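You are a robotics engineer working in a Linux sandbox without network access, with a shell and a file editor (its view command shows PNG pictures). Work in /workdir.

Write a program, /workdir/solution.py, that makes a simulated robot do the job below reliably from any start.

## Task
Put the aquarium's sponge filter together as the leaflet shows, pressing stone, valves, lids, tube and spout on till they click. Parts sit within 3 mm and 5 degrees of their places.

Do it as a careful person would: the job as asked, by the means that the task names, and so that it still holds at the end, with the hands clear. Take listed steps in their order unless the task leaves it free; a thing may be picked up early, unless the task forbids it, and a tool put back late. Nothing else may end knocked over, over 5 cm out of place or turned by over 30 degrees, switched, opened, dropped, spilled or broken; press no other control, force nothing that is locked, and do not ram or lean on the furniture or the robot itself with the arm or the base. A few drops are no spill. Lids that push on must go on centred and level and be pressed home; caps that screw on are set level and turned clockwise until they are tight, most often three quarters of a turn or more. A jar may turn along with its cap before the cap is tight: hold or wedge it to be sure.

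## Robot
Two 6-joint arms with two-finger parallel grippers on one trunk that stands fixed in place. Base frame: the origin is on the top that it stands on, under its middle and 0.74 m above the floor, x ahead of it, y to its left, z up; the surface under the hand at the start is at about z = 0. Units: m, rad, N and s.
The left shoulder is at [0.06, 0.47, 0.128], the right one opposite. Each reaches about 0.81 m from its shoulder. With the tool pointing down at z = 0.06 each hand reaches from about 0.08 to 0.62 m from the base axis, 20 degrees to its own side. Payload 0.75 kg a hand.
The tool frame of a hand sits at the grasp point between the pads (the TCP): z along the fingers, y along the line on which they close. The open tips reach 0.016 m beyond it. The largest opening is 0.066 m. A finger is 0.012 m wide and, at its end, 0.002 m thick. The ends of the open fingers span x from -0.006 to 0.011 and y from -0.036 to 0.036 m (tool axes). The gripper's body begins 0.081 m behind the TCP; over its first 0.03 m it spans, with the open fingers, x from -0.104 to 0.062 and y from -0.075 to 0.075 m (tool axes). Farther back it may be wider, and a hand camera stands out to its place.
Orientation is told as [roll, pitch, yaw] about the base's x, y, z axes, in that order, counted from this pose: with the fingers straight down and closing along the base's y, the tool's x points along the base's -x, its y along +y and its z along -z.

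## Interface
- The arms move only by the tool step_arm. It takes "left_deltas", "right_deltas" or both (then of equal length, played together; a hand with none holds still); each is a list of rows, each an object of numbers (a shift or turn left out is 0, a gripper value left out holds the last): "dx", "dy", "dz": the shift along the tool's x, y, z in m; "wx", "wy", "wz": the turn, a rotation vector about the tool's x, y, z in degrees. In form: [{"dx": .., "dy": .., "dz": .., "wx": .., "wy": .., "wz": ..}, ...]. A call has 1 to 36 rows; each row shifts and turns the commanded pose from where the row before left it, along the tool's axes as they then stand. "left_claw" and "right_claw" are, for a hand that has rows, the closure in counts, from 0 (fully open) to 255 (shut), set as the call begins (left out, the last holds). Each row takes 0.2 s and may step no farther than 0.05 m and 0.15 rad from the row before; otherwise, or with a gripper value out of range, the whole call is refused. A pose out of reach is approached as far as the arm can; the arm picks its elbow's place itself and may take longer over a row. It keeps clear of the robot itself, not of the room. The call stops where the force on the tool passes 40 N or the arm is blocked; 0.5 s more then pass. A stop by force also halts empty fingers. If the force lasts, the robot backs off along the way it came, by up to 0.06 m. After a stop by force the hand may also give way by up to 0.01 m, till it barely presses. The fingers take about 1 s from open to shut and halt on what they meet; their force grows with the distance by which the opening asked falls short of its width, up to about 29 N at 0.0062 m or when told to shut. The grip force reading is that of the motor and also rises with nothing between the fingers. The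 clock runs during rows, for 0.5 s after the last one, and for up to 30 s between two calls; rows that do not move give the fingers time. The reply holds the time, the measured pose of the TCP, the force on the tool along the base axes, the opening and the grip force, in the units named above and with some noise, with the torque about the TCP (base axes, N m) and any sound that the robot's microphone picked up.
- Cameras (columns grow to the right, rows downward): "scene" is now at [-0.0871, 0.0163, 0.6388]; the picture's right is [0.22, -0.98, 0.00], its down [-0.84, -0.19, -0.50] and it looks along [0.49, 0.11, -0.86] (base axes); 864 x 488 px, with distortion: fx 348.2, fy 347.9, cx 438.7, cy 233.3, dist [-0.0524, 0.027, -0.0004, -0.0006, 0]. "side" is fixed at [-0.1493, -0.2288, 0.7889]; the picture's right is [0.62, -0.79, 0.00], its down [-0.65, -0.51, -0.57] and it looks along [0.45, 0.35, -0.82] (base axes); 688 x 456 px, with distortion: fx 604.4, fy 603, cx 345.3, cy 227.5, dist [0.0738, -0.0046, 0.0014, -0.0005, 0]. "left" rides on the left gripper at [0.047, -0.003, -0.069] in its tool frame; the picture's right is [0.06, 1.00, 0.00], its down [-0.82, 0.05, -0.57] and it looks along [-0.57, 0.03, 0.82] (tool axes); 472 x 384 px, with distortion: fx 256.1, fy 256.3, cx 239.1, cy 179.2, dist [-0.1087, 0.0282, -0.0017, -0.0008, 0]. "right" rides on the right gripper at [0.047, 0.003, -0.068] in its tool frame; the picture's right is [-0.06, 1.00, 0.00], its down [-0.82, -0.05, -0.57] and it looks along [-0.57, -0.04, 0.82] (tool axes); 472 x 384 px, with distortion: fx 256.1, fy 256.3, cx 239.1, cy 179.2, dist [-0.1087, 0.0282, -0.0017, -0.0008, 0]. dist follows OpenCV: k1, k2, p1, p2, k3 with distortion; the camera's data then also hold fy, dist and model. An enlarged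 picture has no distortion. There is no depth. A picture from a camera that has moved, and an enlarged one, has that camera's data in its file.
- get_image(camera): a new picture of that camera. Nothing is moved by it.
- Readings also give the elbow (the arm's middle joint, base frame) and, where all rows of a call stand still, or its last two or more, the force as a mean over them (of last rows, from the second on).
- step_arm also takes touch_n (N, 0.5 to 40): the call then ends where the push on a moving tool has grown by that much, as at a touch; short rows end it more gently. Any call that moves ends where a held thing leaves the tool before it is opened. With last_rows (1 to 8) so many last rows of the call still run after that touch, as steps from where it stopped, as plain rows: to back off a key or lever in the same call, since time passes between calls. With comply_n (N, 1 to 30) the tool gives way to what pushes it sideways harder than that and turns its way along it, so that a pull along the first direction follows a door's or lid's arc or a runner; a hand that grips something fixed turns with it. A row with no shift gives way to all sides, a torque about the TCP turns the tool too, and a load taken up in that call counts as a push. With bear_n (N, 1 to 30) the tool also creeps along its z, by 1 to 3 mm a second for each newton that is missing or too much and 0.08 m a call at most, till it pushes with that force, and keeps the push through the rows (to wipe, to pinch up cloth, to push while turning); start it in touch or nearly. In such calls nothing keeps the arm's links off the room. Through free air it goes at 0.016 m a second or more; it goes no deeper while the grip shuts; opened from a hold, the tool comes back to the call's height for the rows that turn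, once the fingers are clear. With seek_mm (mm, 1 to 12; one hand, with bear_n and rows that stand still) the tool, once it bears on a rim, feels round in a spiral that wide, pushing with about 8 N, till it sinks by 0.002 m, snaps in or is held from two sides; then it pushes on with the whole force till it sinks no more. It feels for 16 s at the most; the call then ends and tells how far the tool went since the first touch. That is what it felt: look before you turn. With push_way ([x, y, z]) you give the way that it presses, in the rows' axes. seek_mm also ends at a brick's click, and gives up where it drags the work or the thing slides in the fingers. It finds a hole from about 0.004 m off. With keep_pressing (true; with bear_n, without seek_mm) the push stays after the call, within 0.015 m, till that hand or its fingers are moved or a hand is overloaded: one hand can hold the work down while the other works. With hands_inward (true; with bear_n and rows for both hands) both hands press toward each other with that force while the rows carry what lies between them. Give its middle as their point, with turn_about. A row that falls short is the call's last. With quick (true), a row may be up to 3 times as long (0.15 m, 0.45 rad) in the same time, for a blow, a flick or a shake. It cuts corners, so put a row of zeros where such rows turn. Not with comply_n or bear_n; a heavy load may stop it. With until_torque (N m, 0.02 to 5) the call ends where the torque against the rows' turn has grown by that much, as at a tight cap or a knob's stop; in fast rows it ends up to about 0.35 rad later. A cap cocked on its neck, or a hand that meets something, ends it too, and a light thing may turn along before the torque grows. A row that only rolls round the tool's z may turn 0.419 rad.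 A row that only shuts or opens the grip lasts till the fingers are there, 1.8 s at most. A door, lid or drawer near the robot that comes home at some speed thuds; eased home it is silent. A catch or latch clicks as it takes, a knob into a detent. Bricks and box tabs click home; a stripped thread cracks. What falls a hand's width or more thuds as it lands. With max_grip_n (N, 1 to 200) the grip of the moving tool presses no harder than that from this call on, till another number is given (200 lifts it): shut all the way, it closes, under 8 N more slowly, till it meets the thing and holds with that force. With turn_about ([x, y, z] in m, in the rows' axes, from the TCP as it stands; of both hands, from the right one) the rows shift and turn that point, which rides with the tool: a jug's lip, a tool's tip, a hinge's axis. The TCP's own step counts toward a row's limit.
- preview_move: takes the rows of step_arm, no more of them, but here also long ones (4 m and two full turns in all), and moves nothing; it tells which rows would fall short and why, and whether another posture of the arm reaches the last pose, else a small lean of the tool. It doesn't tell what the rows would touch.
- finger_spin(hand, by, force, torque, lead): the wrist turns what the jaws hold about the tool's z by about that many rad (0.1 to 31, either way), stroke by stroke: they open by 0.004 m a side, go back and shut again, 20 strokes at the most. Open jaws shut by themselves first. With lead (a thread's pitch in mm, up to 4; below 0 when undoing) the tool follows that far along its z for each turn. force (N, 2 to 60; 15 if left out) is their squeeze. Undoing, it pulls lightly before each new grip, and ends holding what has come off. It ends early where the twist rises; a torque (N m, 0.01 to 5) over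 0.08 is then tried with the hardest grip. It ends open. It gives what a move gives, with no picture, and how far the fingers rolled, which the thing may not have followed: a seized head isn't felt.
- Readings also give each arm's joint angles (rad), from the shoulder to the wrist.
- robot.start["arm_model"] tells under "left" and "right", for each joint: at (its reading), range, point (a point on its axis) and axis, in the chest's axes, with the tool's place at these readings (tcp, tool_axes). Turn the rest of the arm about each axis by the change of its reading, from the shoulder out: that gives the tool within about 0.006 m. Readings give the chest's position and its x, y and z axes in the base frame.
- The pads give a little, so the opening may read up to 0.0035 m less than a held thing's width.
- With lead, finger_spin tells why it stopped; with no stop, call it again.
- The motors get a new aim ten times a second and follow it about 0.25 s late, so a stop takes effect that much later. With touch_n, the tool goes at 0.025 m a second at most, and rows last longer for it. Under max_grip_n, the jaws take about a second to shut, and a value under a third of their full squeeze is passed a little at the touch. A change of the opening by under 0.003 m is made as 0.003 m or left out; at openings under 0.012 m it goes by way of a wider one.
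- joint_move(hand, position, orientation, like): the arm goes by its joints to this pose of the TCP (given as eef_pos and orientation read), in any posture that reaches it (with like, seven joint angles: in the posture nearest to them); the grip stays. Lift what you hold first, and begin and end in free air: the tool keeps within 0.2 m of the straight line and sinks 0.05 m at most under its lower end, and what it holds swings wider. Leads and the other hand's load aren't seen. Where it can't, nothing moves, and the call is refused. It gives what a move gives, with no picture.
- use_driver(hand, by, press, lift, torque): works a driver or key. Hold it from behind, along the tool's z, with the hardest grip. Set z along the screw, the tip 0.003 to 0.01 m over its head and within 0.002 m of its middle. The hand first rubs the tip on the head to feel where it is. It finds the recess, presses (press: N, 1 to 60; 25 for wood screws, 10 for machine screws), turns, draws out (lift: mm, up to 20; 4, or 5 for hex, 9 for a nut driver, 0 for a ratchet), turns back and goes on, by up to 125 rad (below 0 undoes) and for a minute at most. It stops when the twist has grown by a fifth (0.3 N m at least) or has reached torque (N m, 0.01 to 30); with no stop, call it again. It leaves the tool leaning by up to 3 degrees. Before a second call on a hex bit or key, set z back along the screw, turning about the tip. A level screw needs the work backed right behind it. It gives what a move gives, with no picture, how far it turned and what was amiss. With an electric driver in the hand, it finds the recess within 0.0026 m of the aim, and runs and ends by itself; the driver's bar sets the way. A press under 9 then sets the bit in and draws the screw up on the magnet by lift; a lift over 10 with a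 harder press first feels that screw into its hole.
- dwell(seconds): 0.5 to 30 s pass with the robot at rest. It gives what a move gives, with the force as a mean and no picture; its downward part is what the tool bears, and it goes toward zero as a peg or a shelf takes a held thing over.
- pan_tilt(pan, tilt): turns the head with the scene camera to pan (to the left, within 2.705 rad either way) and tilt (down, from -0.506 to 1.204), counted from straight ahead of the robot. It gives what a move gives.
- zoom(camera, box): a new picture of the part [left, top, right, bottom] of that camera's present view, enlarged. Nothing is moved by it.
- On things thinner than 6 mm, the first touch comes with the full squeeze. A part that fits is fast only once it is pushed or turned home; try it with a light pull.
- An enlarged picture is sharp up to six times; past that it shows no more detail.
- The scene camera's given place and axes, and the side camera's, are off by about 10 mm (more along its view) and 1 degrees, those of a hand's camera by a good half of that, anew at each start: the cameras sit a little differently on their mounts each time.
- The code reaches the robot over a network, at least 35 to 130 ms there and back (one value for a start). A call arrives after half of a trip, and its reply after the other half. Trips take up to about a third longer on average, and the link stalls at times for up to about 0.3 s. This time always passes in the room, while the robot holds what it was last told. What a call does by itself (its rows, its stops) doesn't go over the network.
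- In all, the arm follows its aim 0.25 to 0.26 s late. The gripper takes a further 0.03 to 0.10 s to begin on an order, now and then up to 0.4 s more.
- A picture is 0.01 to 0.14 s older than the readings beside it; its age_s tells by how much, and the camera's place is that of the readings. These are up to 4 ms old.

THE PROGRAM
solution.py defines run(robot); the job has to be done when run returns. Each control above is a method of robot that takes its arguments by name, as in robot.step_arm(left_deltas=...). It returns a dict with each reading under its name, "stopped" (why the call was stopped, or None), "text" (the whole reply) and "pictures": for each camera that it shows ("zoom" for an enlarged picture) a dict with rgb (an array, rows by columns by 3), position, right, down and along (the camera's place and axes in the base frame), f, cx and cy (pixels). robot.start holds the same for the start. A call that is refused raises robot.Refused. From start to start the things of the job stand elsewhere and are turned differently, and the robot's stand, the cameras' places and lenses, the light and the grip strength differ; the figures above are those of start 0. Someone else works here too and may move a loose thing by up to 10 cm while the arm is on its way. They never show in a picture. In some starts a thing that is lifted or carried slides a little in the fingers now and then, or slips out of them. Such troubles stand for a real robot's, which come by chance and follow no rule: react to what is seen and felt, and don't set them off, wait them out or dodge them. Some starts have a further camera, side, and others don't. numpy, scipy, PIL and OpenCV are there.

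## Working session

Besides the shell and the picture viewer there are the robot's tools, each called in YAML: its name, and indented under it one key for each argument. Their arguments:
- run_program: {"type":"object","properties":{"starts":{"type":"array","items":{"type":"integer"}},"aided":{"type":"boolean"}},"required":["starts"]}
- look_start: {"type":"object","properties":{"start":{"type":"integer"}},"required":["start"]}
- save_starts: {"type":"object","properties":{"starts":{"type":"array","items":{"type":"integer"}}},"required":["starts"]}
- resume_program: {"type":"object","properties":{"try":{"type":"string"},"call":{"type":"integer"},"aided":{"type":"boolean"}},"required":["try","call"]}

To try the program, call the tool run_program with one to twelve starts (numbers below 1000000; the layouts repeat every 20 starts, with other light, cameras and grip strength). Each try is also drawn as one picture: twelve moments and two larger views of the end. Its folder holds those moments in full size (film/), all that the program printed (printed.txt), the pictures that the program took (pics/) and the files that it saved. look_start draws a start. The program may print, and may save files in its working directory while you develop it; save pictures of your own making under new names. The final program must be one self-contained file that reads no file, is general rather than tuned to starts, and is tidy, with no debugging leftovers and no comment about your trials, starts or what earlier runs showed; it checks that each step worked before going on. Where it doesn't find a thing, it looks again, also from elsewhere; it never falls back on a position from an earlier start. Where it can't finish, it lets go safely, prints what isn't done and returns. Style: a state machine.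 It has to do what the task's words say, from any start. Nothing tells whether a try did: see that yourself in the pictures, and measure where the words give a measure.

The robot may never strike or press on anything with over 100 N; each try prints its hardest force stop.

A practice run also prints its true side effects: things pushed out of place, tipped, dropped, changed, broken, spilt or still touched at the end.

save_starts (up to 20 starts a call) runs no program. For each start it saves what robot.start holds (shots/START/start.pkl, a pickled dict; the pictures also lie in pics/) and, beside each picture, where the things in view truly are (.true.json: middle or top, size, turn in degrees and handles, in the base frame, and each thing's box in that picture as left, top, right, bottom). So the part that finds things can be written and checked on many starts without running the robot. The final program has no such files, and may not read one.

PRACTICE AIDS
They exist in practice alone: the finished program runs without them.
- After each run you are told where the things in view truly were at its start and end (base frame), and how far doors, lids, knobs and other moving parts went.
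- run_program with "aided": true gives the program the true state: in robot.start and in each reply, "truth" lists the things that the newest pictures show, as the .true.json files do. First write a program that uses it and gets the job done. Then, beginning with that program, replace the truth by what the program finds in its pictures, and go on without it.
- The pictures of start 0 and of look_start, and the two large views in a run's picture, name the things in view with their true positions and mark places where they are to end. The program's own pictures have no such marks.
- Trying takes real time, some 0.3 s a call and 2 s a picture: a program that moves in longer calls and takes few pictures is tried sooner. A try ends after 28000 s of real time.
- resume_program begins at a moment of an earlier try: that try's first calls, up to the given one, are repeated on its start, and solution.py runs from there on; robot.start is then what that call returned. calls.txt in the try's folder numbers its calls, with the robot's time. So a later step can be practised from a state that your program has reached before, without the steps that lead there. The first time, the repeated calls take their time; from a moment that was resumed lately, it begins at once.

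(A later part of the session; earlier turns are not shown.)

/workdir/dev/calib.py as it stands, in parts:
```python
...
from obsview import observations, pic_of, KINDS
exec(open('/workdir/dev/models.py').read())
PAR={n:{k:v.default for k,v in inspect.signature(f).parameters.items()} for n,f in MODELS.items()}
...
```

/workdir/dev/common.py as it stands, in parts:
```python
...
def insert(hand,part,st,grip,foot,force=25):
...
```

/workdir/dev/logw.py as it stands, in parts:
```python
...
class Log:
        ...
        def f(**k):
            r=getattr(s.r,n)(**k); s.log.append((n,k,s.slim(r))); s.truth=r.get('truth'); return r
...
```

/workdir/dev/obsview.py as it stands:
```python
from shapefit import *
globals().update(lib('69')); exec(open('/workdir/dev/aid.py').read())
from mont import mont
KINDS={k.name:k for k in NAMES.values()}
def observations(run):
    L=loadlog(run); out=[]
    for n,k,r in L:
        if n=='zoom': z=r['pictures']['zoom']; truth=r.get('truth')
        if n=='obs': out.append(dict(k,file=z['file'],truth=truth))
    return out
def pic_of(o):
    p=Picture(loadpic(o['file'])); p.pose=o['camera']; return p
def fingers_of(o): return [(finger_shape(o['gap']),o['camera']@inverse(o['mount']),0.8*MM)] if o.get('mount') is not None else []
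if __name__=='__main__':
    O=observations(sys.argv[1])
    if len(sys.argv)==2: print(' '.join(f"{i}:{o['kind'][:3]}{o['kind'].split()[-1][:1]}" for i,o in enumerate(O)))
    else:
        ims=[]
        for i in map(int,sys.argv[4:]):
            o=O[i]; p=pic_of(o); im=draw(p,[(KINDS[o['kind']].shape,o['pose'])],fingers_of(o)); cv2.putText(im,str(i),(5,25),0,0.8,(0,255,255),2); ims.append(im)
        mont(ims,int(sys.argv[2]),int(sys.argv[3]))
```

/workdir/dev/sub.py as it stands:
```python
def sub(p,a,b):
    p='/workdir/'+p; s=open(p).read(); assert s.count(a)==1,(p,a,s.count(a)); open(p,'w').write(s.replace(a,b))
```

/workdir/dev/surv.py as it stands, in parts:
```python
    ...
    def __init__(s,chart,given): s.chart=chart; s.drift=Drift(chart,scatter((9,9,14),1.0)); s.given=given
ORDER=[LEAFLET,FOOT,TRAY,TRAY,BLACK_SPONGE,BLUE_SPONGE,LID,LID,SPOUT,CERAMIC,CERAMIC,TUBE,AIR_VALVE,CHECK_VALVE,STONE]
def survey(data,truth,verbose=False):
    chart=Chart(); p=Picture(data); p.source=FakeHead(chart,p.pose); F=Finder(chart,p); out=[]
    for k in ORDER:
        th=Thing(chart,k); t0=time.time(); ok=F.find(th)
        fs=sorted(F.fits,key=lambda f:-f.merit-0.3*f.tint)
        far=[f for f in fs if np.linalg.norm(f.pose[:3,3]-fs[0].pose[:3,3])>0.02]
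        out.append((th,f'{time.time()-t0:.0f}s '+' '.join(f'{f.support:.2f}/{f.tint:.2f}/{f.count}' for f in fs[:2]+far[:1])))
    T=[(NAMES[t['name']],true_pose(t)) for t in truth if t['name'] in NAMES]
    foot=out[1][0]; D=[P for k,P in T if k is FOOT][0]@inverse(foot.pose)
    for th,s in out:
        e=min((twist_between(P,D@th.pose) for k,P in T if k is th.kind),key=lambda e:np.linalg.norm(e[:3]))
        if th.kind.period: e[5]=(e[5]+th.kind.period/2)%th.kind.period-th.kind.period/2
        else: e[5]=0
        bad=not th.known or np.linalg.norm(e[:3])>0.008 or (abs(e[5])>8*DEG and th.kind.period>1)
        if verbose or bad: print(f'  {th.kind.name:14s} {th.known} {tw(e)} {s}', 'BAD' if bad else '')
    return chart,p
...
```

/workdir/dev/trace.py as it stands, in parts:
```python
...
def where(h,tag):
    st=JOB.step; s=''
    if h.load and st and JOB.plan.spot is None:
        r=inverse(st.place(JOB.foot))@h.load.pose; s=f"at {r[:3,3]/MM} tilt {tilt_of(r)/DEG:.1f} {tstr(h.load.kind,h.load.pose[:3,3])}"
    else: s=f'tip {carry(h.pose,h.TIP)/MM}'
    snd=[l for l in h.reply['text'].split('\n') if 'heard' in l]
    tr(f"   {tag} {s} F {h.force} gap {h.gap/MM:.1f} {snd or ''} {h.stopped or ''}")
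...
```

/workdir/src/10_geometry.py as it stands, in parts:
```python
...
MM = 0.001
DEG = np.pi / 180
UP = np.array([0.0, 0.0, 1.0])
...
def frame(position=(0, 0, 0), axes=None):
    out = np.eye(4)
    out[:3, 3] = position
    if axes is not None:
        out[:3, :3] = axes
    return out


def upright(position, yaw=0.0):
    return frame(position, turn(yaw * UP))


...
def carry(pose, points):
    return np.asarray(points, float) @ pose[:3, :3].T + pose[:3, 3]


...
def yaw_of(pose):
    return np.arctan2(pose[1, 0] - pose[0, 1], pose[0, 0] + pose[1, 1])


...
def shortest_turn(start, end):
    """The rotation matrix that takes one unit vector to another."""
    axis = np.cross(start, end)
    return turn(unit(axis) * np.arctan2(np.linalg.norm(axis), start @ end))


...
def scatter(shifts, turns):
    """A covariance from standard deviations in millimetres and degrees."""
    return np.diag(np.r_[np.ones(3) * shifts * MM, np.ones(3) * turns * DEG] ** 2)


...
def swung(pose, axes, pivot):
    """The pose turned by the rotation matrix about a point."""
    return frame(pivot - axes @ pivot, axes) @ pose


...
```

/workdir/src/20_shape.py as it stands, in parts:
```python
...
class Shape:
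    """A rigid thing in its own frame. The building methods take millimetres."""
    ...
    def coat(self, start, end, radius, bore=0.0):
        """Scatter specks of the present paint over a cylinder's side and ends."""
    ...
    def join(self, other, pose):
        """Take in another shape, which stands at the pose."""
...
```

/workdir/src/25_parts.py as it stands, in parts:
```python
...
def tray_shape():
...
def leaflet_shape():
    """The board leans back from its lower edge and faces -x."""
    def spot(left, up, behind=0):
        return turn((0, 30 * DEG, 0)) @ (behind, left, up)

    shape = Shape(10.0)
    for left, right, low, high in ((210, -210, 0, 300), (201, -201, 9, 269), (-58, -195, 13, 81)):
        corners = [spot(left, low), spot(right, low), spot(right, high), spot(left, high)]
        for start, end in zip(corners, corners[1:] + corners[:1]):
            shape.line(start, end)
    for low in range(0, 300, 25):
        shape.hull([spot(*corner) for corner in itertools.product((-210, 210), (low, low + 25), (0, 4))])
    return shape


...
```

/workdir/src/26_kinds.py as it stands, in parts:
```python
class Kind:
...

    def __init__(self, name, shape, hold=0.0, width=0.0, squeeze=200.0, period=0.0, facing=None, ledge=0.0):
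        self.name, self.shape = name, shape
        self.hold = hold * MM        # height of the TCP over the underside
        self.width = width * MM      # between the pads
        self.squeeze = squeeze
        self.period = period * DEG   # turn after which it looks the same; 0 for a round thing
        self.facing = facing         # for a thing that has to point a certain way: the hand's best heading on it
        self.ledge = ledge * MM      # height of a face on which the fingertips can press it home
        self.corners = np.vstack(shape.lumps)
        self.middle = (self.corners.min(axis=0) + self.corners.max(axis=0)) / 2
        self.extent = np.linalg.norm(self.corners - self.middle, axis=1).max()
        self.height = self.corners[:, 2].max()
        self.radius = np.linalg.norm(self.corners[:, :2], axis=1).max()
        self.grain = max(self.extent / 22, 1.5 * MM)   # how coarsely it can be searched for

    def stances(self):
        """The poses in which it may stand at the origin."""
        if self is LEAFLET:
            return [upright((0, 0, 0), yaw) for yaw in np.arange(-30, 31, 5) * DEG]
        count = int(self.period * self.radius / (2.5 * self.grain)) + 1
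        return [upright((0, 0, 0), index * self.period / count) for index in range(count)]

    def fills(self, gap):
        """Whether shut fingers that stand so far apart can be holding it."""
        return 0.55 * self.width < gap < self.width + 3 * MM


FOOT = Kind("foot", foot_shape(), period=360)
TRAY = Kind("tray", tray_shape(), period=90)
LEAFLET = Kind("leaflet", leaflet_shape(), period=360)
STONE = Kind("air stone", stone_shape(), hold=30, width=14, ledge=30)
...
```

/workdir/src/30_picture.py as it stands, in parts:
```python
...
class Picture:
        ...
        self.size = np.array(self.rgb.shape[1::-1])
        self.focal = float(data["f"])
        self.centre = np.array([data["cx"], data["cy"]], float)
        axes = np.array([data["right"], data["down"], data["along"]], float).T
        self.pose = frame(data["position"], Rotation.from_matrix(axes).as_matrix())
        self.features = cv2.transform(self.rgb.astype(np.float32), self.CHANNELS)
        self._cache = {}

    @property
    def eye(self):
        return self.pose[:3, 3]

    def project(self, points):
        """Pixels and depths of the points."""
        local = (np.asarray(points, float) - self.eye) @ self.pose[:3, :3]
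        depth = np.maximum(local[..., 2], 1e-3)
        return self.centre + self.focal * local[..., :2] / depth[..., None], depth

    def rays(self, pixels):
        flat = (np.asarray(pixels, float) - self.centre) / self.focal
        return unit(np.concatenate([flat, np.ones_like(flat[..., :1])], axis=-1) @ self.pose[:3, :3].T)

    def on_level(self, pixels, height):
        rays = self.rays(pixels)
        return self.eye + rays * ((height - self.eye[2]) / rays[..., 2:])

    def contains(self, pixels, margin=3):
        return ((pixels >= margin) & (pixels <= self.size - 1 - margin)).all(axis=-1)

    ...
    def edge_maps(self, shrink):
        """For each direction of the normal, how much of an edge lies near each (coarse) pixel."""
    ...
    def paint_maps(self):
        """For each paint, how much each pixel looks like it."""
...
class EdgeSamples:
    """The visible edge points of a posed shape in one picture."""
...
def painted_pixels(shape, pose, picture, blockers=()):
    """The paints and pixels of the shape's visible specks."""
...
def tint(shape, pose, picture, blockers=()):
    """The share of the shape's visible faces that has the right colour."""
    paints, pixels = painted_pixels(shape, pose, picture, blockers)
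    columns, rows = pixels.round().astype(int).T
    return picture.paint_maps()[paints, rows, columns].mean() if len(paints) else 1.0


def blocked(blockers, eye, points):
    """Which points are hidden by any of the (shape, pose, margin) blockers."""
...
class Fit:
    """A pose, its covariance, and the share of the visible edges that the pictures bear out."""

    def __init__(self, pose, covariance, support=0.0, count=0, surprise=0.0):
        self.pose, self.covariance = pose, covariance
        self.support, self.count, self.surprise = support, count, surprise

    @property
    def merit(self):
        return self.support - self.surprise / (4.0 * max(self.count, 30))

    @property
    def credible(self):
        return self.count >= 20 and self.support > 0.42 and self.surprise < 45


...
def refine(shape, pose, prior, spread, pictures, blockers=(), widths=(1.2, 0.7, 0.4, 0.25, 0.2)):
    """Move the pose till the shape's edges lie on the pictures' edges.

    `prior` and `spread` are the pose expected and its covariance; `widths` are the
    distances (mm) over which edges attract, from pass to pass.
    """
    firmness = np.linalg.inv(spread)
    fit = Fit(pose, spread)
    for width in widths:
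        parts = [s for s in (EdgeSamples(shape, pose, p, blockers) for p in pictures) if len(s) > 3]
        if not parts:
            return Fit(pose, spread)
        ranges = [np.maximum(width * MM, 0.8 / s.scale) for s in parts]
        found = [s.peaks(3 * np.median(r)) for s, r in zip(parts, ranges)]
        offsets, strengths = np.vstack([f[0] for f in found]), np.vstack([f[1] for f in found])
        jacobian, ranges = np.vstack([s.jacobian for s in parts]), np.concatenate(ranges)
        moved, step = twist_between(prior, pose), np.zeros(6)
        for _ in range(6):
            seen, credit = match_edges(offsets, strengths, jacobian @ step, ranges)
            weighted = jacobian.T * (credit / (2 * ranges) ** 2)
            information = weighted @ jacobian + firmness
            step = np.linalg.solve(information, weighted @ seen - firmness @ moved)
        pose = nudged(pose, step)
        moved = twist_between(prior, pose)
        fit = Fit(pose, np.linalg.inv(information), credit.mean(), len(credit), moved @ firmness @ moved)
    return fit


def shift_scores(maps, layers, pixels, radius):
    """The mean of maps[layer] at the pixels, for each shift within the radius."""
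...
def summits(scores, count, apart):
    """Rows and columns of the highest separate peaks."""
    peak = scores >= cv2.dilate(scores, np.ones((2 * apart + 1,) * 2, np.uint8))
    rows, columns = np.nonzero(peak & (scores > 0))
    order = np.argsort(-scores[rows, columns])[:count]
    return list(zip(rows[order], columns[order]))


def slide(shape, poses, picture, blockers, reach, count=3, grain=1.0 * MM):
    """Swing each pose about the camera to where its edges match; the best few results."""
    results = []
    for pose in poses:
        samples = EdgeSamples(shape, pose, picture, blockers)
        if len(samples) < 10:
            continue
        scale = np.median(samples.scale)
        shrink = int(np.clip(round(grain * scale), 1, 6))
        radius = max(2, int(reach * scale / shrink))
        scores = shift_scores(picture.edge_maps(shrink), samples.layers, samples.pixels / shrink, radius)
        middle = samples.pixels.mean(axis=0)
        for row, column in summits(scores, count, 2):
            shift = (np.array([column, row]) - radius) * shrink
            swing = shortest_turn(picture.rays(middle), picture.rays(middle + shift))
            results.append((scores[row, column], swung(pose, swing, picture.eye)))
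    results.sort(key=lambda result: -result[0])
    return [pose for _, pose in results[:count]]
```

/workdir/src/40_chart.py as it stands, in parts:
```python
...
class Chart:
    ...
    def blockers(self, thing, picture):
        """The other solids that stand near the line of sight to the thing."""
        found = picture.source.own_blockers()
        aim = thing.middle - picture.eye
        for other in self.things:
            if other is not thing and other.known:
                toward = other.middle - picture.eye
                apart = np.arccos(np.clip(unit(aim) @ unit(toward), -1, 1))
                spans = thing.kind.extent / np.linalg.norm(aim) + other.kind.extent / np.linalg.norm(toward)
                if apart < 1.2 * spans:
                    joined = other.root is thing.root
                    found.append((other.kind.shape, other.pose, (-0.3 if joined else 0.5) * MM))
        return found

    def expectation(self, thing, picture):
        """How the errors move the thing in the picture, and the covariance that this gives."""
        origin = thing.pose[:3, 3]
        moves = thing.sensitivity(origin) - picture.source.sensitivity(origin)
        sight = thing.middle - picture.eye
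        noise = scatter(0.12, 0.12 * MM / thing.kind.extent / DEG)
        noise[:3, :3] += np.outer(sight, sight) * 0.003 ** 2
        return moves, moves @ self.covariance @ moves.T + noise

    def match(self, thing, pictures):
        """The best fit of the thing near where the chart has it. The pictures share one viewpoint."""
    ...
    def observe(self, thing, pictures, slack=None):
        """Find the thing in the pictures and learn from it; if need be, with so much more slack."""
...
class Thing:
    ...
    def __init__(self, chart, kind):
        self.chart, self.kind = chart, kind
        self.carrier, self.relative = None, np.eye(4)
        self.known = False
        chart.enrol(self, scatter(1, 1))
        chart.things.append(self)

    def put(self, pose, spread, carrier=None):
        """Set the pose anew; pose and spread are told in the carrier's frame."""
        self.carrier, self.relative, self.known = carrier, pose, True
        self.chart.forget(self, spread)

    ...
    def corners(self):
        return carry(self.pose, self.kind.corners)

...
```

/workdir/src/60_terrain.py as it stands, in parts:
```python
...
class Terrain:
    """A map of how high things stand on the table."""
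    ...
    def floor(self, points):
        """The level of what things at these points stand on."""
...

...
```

```bash
cd /workdir; cat > src/62_finder.py <<'EOF'


# ---------------------------------------------------------------------------
# Finding things in a wide picture of the table
# ---------------------------------------------------------------------------

class Finder:
    """Checks the chart against a picture, and searches it for what the chart lacks."""

    PITCH = 70 * MM
    LOOSE = scatter((12, 12, 0.5), (0.3, 0.3, 8))

    def __init__(self, chart, picture):
        self.chart, self.picture = chart, picture

    def update(self, things):
        for thing in things:
            if thing.known and self.chart.exposure(thing, self.picture) > 0.6:
                thing.placed = self.chart.observe(thing, [self.picture], scatter((2, 2, 0.2), (0.2, 0.2, 2)))
        for thing in things:
            if not thing.known:
                self.find(thing)

    def unexplained(self):
        """A mask of the pixels that no charted thing accounts for."""
        mask = np.ones(self.picture.size[::-1], np.uint8)
        for thing in self.chart.known:
            for lump in thing.kind.shape.lumps:
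                pixels = self.picture.project(carry(thing.pose, lump))[0]
                cv2.fillConvexPoly(mask, cv2.convexHull(pixels.round().astype(np.int32)), 0)
        return cv2.erode(mask, np.ones((3, 3), np.uint8))

    def spots(self, kind):
        """Places in view about which such a thing may stand."""
        ahead = np.arange(*((0.36, 0.65) if kind is LEAFLET else (0.03, 0.60)), self.PITCH)
        spots = np.array(list(itertools.product(ahead, np.arange(-0.42, 0.65, self.PITCH), [0.0])))
        return spots[self.picture.contains(self.picture.project(spots + kind.middle[2] * UP)[0])]

    def matches(self, kind, shape, stances):
        """(score, pose) wherever the shape's edges and paints match what is still unexplained."""
        picture = self.picture
        shrink = max(2, round(kind.grain * picture.focal / (1.2 * picture.eye[2])))
        free = self.unexplained()[::shrink, ::shrink]
        maps = picture.edge_maps(shrink) * free, picture.paint_maps()[:, ::shrink, ::shrink] * free
        colour = np.bincount(shape.paints, minlength=1).argmax() if len(shape.paints) else PALE
        for spot in self.spots(kind):
            pixel, depth = picture.project(spot + kind.middle[2] * UP)
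            cell = shrink * depth / picture.focal
            radius = int(0.62 * self.PITCH / cell) + 1
            if shift_scores(maps[1], np.array([colour]), pixel[None] / shrink, radius).sum() * cell ** 2 < 0.2 * kind.radius ** 2:
                continue
            for pose in (frame(spot) @ stance for stance in stances):
                middle = carry(pose, kind.middle)
                for score, shift in best_shifts(shape, pose, picture, (), maps, shrink, radius, 2):
                    moved = picture.on_level(picture.project(middle)[0] + shift, middle[2])
                    yield score, frame(moved - middle) @ pose

    def grounded(self, kind, pose, terrain):
        """The pose moved along the line of sight till it rests on the table or a tray; or None
        where that place is taken."""
        middle = carry(pose, kind.middle)
        level = terrain.floor(middle[None])[0]
        height = level + middle[2] - carry(pose, kind.corners)[:, 2].min() + kind.corners[:, 2].min()
        place = self.picture.on_level(self.picture.project(middle)[0], height)
        taken = terrain.height(place, 0.3 * kind.radius) > 15 * MM or (level > 0 and kind is TRAY)
        return None if taken and (kind is not TRAY or level > 0) else frame(place - middle) @ pose

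    def find(self, thing):
        kind, picture, chart = thing.kind, self.picture, self.chart
        picture.pose = picture.source.camera
        shape, terrain, guesses, fits = chart.outfit(thing), Terrain(chart.known), [], []
        for _, pose in sorted(self.matches(kind, shape, kind.stances()), key=lambda match: -match[0])[:400]:
            pose = self.grounded(kind, pose, terrain) if len(guesses) < 8 else None
            if pose is not None and all(kind.distance(pose, other) > 5 * kind.grain for other in guesses):
                guesses.append(pose)
        for pose in guesses:
            thing.put(pose, self.LOOSE)
            if chart.exposure(thing, picture) > 0.5:
                fits.append(refine(shape, pose, pose, chart.expectation(thing, picture)[1], [picture],
                                   chart.blockers(thing, picture), np.geomspace(kind.grain / MM, 0.4, 6)))
        self.fits = fits
        fits = [fit for fit in fits if fit.credible and fit.tint > 0.5]
        best = max(fits, key=lambda fit: fit.merit, default=None)
        pose = best and self.grounded(kind, upright(best.pose[:3, 3], yaw_of(best.pose)), terrain)
        if pose is not None:
            thing.put(pose, self.LOOSE)
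        thing.placed = pose is not None and chart.observe(thing, [picture])
EOF
cat > /tmp/ed5.py <<'EOF'
import sys; sys.path.insert(0,'/workdir/dev')
from sub import sub
p='src/30_picture.py'
s=open('/workdir/'+p).read(); a=s.index('def slide(')
open('/workdir/'+p,'w').write(s[:a]+'''def best_shifts(shape, pose, picture, blockers, maps, shrink, radius, count):
    """(score, shift in pixels) of the places nearby where the shape fits the edge and paint maps."""
    samples = EdgeSamples(shape, pose, picture, blockers)
    if len(samples) < 10:
        return []
    paints, pixels = painted_pixels(shape, pose, picture, blockers)
    scores = shift_scores(maps[0], samples.layers, samples.pixels / shrink, radius)
    scores *= 0.2 + shift_scores(maps[1], paints, pixels / shrink, radius)
    return [(scores[row, column], (np.array([column, row]) - radius) * shrink)
            for row, column in summits(scores, count, 2)]


def slide(shape, poses, picture, blockers, reach, count=3, grain=1.0 * MM):
    """Swing each pose about the camera to where it matches the picture; the best few results."""
    results = []
    for pose in poses:
        pixel, depth = picture.project(carry(pose, shape.points.mean(axis=0)))
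        shrink = int(np.clip(round(grain * picture.focal / depth), 1, 6))
        radius = int(np.clip(reach * picture.focal / depth / shrink, 2, 70))
        maps = picture.edge_maps(shrink), picture.paint_maps()[:, ::shrink, ::shrink]
        for score, shift in best_shifts(shape, pose, picture, blockers, maps, shrink, radius, count):
            swing = shortest_turn(picture.rays(pixel), picture.rays(pixel + shift))
            results.append((score, swung(pose, swing, picture.eye)))
    results.sort(key=lambda result: -result[0])
    return [pose for _, pose in results[:count]]
''')
sub(p,'''    """A pose, its covariance, and the share of the visible edges that the pictures bear out."""
''','''    """A pose, its covariance, and the shares of its edges and of its paint that a picture bears out."""
''')
sub(p,'''        self.support, self.count, self.surprise = support, count, surprise
''','''        self.support, self.count, self.surprise = support, count, surprise
        self.tint = 0.0
''')
sub(p,'return self.support - self.surprise /','return self.support + 0.3 * self.tint - self.surprise /')
sub(p,'self.support > 0.42 and self.surprise < 45','self.support > 0.42 and self.tint > 0.25 and self.surprise < 45')
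sub(p,'''moved @ firmness @ moved)
    return fit''','''moved @ firmness @ moved)
    fit.tint = tint(shape, pose, pictures[0], blockers)
    return fit''')
sub('src/26_kinds.py','''    def fills(self''','''    def distance(self, pose, other):
        """How far its corners are apart in the two poses."""
        return np.abs(carry(pose, self.corners) - carry(other, self.corners)).max()

    def fills(self''')
p='src/40_chart.py'
sub(p,'''        for other in self.things:
            if other is not thing and other.known:
''','''        for other in self.known:
            if other is not thing:
''')
sub(p,'''    def expectation(self''','''    def exposure(self, thing, picture):
        """The share of the thing's edges that the picture can show, things fixed to it aside."""
        whole = EdgeSamples(self.outfit(thing), thing.pose, picture)
        hidden = blocked(self.blockers(thing, picture), picture.eye, whole.world)
        inside = picture.contains(picture.project(thing.corners)[0]).mean()
        return inside * (1 - hidden.mean()) if len(whole) else 0.0

    def outfit(self, thing):
        """The shape of the thing with all that is fixed to it."""
        shape = Shape()
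        shape.join(thing.kind.shape, np.eye(4))
        for rider in self.things:
            if rider.carrier is thing:
                shape.join(rider.kind.shape, rider.relative)
        return shape

    def expectation(self''')
sub(p,'''        self.known = False
        chart.enrol''','''        self.placed = False
        chart.enrol''')
sub(p,'self.carrier, self.relative, self.known = carrier, pose, True','self.carrier, self.relative, self.placed = carrier, pose, True')
sub(p,'''    @property
    def pose(self):
        return self.carrier.pose''','''    @property
    def known(self):
        return self.placed and getattr(self.carrier, "known", True)

    @property
    def pose(self):
        return self.carrier.pose''')
sub('dev/surv.py','ok=F.find(th)','F.find(th)')
sub('dev/surv.py','-f.merit-0.3*f.tint','-f.merit')
EOF
python3 /tmp/ed5.py; cd dev; python3 surv.py v 20 > /tmp/a.txt & python3 surv.py q 21 22 24 25; wait; cat /tmp/a.txt;  python3 surv.py q 27 28 & python3 surv.py q 29; wait
```

```text
21 [2288 1292] 52
  leaflet        False [133.2 131.7   0.9  -0.1  -0.1  17.8] 4s 0.34/1.00/288 0.22/1.00/272 0.22/1.00/272 BAD
22 [2352 1328] 62
  leaflet        True [  7.8  -5.5  -2.1  -0.1   0.7  -0.6] 6s 0.44/1.00/318 0.29/1.00/245 0.29/1.00/245 BAD
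24 [2380 1344] 45
  leaflet        False [-138.1  88.5   0.4   0.0  -0.1  -8.0] 3s 0.22/1.00/318 0.18/1.00/318 0.18/1.00/318 BAD
25 [2605 1471] 60
  leaflet        False [ 57.7  74.3   1.9  -0.0  -0.3  17.4] 4s 0.30/1.00/279 0.23/1.00/276 0.23/1.00/276 BAD
  foot           True [  0.0   0.0   0.0  -0.0   0.0   0.0] 14s 0.79/0.85/1067 0.78/0.85/1067 0.36/0.47/934 
  tray           True [ -3.1  -0.4   0.3  -0.2  -0.1  -0.9] 5s 0.71/1.00/340 0.70/1.00/340 0.62/1.00/340 
  tray           True [  1.3  -1.3   0.6  -0.3   0.0  -0.5] 3s 0.62/1.00/340 0.61/1.00/340 0.41/1.00/306 
  black sponge   True [  1.5  -2.3   1.1  -0.1  -0.1  -1.7] 4s 0.72/0.97/205 0.71/0.96/206 0.35/0.89/206 
  blue sponge    True [ -3.2  -0.2   1.1  -0.1  -0.2  -1.0] 0s 0.73/0.96/270 0.41/0.74/266 0.34/0.89/270 
  strainer lid   True [ -2.6   0.2   0.4  -0.1  -0.2   0.0] 3s 0.82/0.94/262 0.81/0.95/261 0.81/0.95/261 
  strainer lid   True [  3.0  -1.2   0.5   0.0  -0.2   0.0] 0s 0.81/0.95/261 0.48/0.79/261 0.28/0.69/262 
  spout          True [ -2.8   0.9   0.2  -0.0  -0.4   0.5] 12s 0.72/0.82/167 0.71/0.81/167 0.34/0.84/173 
  ceramic block  True [  0.1  -1.4   0.8   0.0  -0.3   0.0] 2s 0.79/0.92/214 0.72/0.89/214 0.72/0.89/214 
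  ceramic block  True [ -1.6  -0.9   0.4  -0.2  -0.2   0.0] 2s 0.72/0.89/214 0.40/0.99/214 0.40/0.99/214 
  lift tube      True [ -0.5  -0.2   0.1  -0.5  -0.6   0.0] 3s 0.64/0.97/285 0.42/0.95/288 0.42/0.95/288 
  air valve      True [  3.3  -0.2   0.2   0.1  -0.3   0.9] 10s 0.70/0.67/216 0.62/0.58/190 0.41/0.65/191 
  check valve    True [  2.2  -0.1   0.2  -0.2  -0.3   0.0] 0s 0.73/0.68/226 0.41/0.30/229 0.41/0.30/229 
  air stone      True [  3.3  -0.5   0.3  -0.2  -0.3   0.0] 0s 0.82/0.85/105 0.39/0.85/105 0.39/0.85/105 
20 [2394 1352] 61
  leaflet        False [-146.5  79.9   1.1   0.0  -0.4  -7.3] 4s 0.19/1.00/318 0.18/1.00/318 0.18/1.00/318 BAD
29 [2639 1490] 54
  leaflet        False [-156.7 100.3   1.1   0.1  -0.5 -15.0] 3s 0.36/1.00/318 0.20/1.00/318 0.20/1.00/318 BAD
  lift tube      False [392.6  75.0  -0.5  -0.4  -0.4   0.0] 3s 0.40/0.98/288 0.36/0.99/288 0.36/0.99/288 BAD
27 [2313 1306] 54
  leaflet        False [-151.9 124.1   0.6   0.0  -0.3  10.9] 3s 0.20/1.00/318 0.20/1.00/318 0.20/1.00/318 BAD
28 [2202 1244] 49
```

```bash
cd /workdir; cat > /tmp/ed6.py <<'EOF'
import sys; sys.path.insert(0,'/workdir/dev')
from sub import sub
sub('src/25_parts.py','''    for low in range(0, 300, 25):
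''','''    shape.spacing = 4 * MM
    for shape.paint, left, up, radius in ((BLACK, -85, 46, 18), (BLUE, -167, 46, 18), (GREEN, -126, 56, 22),
                                          (GREEN, 150, 212, 12), (PALE, -20, 50, 16), (PALE, 190, 40, 16)):
        shape.coat(spot(left, up, -0.2), spot(left, up, -0.1), radius)
    for low in range(0, 300, 25):
''')
sub('src/62_finder.py','''        maps = picture.edge_maps(shrink) * free, picture.paint_maps()[:, ::shrink, ::shrink] * free
''','''        edges, paints = picture.edge_maps(shrink), picture.paint_maps()[:, ::shrink, ::shrink]
        maps = np.where(free, edges, 0.3), np.where(free, paints, 0.5)
''')
sub('src/62_finder.py','''            if shift_scores(maps[1], np.array([colour]), pixel[None] / shrink, radius).sum() * cell ** 2 < 0.2 * kind.radius ** 2:
''','''            area = shift_scores(painted, np.array([0]), pixel[None] / shrink, radius).sum() * cell ** 2
            if area < 0.2 * min(kind.radius, self.PITCH) ** 2 and kind is not LEAFLET:
''')
sub('src/62_finder.py','''        colour = np.bincount(shape.paints, minlength=1).argmax() if len(shape.paints) else PALE
''','''        painted = paints[[np.bincount(np.r_[shape.paints, PALE]).argmax()]] * free
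''')
EOF
python3 /tmp/ed6.py; cd dev; python3 surv.py v 27 > /tmp/a.txt & python3 surv.py q 21 22 24 25; wait; cat /tmp/a.txt;  python3 surv.py q 20 28 & python3 surv.py q 29; wait
```

```text
  leaflet        True [ 13.6   8.1   1.1   0.1  -0.1   0.0] 9s 0.60/0.88/289 0.59/0.88/289 0.27/0.85/286 BAD
21 [2288 1292] 49
  leaflet        True [ 19.7  -7.2  -1.8   0.0   0.4  -0.9] 7s 0.58/0.88/318 0.44/0.86/318 0.19/0.83/318 BAD
  black sponge   False [-198.5 377.4  -3.1   0.3   0.1 -18.7] 3s 0.38/0.97/206 0.36/0.97/206 0.09/0.98/206 BAD
  blue sponge    False [ 16.2 -32.0  -1.0   0.2   0.1  -0.7] 0s 0.39/1.00/267 0.39/1.00/270 0.31/0.89/267 BAD
  strainer lid   True [  5.8  10.0   0.1   0.0   0.2   0.0] 2s 0.64/0.98/261 0.58/0.97/261 0.58/0.97/261 BAD
  strainer lid   True [  0.2 -10.1  -0.6   0.3   0.1   0.0] 0s 0.59/0.97/261 0.27/0.56/256 0.27/0.56/256 BAD
  ceramic block  True [ 10.7  -0.7  -0.8  -0.2   0.3   0.0] 1s 0.48/0.91/214 0.49/0.87/214 0.49/0.87/214 BAD
  air valve      True [  3.4   8.4   0.2   0.0   0.2   0.2] 8s 0.71/0.74/218 0.64/0.59/196 0.20/0.93/216 BAD
  air stone      True [  3.5  10.2   0.3   0.2   0.2   0.0] 0s 0.72/0.94/105 0.46/0.89/85 0.46/0.89/85 BAD
22 [2352 1328] 52
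  leaflet        True [  9.6  -5.7  -2.4  -0.0   0.6  -0.5] 9s 0.57/0.88/318 0.45/0.86/318 0.21/0.80/310 BAD
24 [2380 1344] 45
25 [2605 1471] 57
  leaflet        True [  1.2   0.9   2.5  -0.3  -0.7  -0.8] 13s 0.59/0.88/318 0.55/0.87/318 0.19/0.70/318 
  foot           True [  0.0   0.0   0.0  -0.0  -0.0   0.0] 11s 0.78/0.89/954 0.61/0.84/955 0.37/0.67/1058 
  tray           True [ -1.5  -1.1   0.7  -1.1   0.3  -0.7] 5s 0.77/1.00/340 0.77/1.00/340 0.74/1.00/306 
  tray           True [ -2.6   0.4   0.5   1.5   0.4   0.0] 3s 0.75/1.00/306 0.74/1.00/306 0.39/1.00/306 
  black sponge   True [ -0.1  -2.1   1.5  -0.6  -0.2  -0.6] 3s 0.66/0.99/205 0.58/0.98/206 0.35/0.91/205 
  blue sponge    True [ -2.2   0.2   1.7  -0.3  -0.4  -0.0] 0s 0.73/1.00/270 0.72/1.00/270 0.34/0.89/270 
  strainer lid   True [ -1.2   1.3   0.7  -0.2  -0.2   0.0] 2s 0.87/0.92/262 0.82/0.91/262 0.82/0.91/262 
  strainer lid   True [  0.5  -1.3   0.7   0.0  -0.3   0.0] 0s 0.82/0.91/262 0.48/0.78/262 0.26/0.38/246 
  spout          True [  0.3   1.0   0.3  -0.0  -0.6   1.2] 4s 0.78/0.80/161 0.76/0.81/161 0.47/0.55/204 
  ceramic block  True [ -0.7  -0.8   1.3   0.4  -0.2   0.0] 1s 0.65/0.90/214 0.59/0.90/214 0.59/0.90/214 
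  ceramic block  True [ -0.8  -0.2   0.7  -0.3  -0.3   0.0] 1s 0.59/0.90/214 0.34/1.00/180 0.34/1.00/180 
  lift tube      True [  1.0   0.1   0.2  -0.1  -0.3   0.0] 3s 0.78/0.96/288 0.36/1.00/288 0.36/1.00/288 
  air valve      True [  1.4  -0.1   0.2   0.1  -0.5  -0.1] 5s 0.73/0.71/217 0.63/0.59/193 
  check valve    True [  0.7   0.2   0.2  -0.3  -0.4   0.0] 0s 0.75/0.60/229 0.42/0.48/229 0.28/0.04/180 
  air stone      True [  1.0  -0.3   0.2  -0.3  -0.4   0.0] 0s 0.81/0.92/105 0.42/0.34/105 0.42/0.34/105 
27 [2313 1306] 51
  leaflet        True [ 15.5  -9.6  -1.4  -1.0   0.6   0.5] 10s 0.52/0.87/318 0.49/0.86/318 0.49/0.86/318 BAD
  blue sponge    False [ -8.2 -29.1   2.0  -0.3   0.7  10.8] 0s 0.38/0.99/269 0.35/0.99/267 0.31/0.51/270 BAD
  strainer lid   True [  6.8  -5.8   2.7  -0.4   0.7   0.0] 0s 0.71/0.92/262 0.32/0.55/252 0.30/0.47/262 BAD
29 [2639 1490] 52
20 [2394 1352] 51
28 [2202 1244] 43
```

```bash
cd /workdir; cat > /tmp/ed7.py <<'EOF'
import sys; sys.path.insert(0,'/workdir/dev')
from sub import sub
p='src/26_kinds.py'
sub(p,'period=0.0, facing=None, ledge=0.0):','period=0.0, facing=None, ledge=0.0,\n                 rough=0.12):')
sub(p,'''        self.corners = np.vstack''','''        self.rough = rough           # by how much the shape may differ from the real thing
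        self.corners = np.vstack''')
sub(p,'tray_shape(), period=90)','tray_shape(), period=90, rough=2)')
sub(p,'leaflet_shape(), period=360)','leaflet_shape(), period=360, rough=6)')
sub('src/40_chart.py','scatter(0.12, 0.12 * MM / thing.kind.extent / DEG)','scatter(thing.kind.rough, thing.kind.rough * MM / thing.kind.extent / DEG)')
sub('dev/surv.py','ORDER=[LEAFLET,FOOT,','ORDER=[FOOT,LEAFLET,')
sub('dev/surv.py','foot=out[1][0]','foot=out[0][0]')
sub('dev/surv.py','np.linalg.norm(e[:3])>0.008','np.linalg.norm(e[:3])>0.008+0.002*th.kind.rough')
EOF
python3 /tmp/ed7.py; cd dev; python3 surv.py v 22 > /tmp/a.txt & python3 surv.py q 21 27 24 25; wait; cat /tmp/a.txt;  python3 surv.py q 20 28 & python3 surv.py q 29; wait
```

```text
21 [2288 1292] 52
27 [2313 1306] 54
24 [2380 1344] 44
25 [2605 1471] 58
  foot           True [ -0.0  -0.0   0.0   0.0   0.0   0.0] 17s 0.74/0.89/976 0.70/0.90/965 0.32/0.67/1028 
  leaflet        True [ -0.0   0.8   1.1  -0.1  -0.2  -2.2] 6s 0.58/0.88/318 0.48/0.86/318 0.18/0.78/302 
  tray           True [  0.5  -1.4   0.3  -0.4   0.1  -0.8] 5s 0.76/1.00/340 0.76/1.00/340 0.68/1.00/340 
  tray           True [ -1.4   0.0   0.4  -0.1  -0.1  -0.4] 3s 0.72/1.00/340 0.68/1.00/340 0.33/1.00/296 
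  black sponge   True [  1.0  -2.0   0.8  -0.1  -0.1  -1.2] 4s 0.74/0.96/206 0.74/0.96/206 0.32/0.88/206 
  blue sponge    True [ -2.9   0.0   1.1  -0.1  -0.1  -0.5] 0s 0.71/1.00/270 0.71/1.00/270 0.34/0.90/267 
  strainer lid   True [ -2.4   0.2   0.4  -0.1  -0.0   0.0] 2s 0.85/0.93/262 0.80/0.92/261 0.80/0.92/261 
  strainer lid   True [  2.5  -1.3   0.2  -0.0  -0.1   0.0] 0s 0.80/0.92/261 0.22/0.69/261 0.13/0.84/261 
  spout          True [ -1.7   1.2   0.4  -0.1  -0.4   1.0] 8s 0.72/0.83/173 0.65/0.82/176 
  ceramic block  True [ -1.3   0.0   0.4  -0.1  -0.1   0.0] 1s 0.71/0.83/214 0.61/0.91/214 0.61/0.91/214 
  ceramic block  True [ -0.0  -1.6   0.7   0.1  -0.1   0.0] 1s 0.61/0.91/214 0.35/0.96/183 0.35/0.96/183 
  lift tube      True [ -0.7   0.3   0.2  -0.2  -0.1   0.0] 3s 0.71/0.94/288 0.41/0.83/288 0.41/0.83/288 
  air valve      True [  3.0  -0.3   0.1   0.1  -0.2   0.7] 8s 0.72/0.67/219 0.61/0.55/194 0.16/0.93/220 
  check valve    True [  2.1  -0.1   0.1  -0.1  -0.2   0.0] 0s 0.73/0.63/229 0.24/0.42/227 0.28/0.26/235 
  air stone      True [  3.0  -0.7   0.1  -0.1  -0.2   0.0] 0s 0.81/0.86/105 0.38/0.33/105 0.38/0.33/105 
22 [2352 1328] 58
29 [2639 1490] 57
20 [2394 1352] 57
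28 [2202 1244] 42
```

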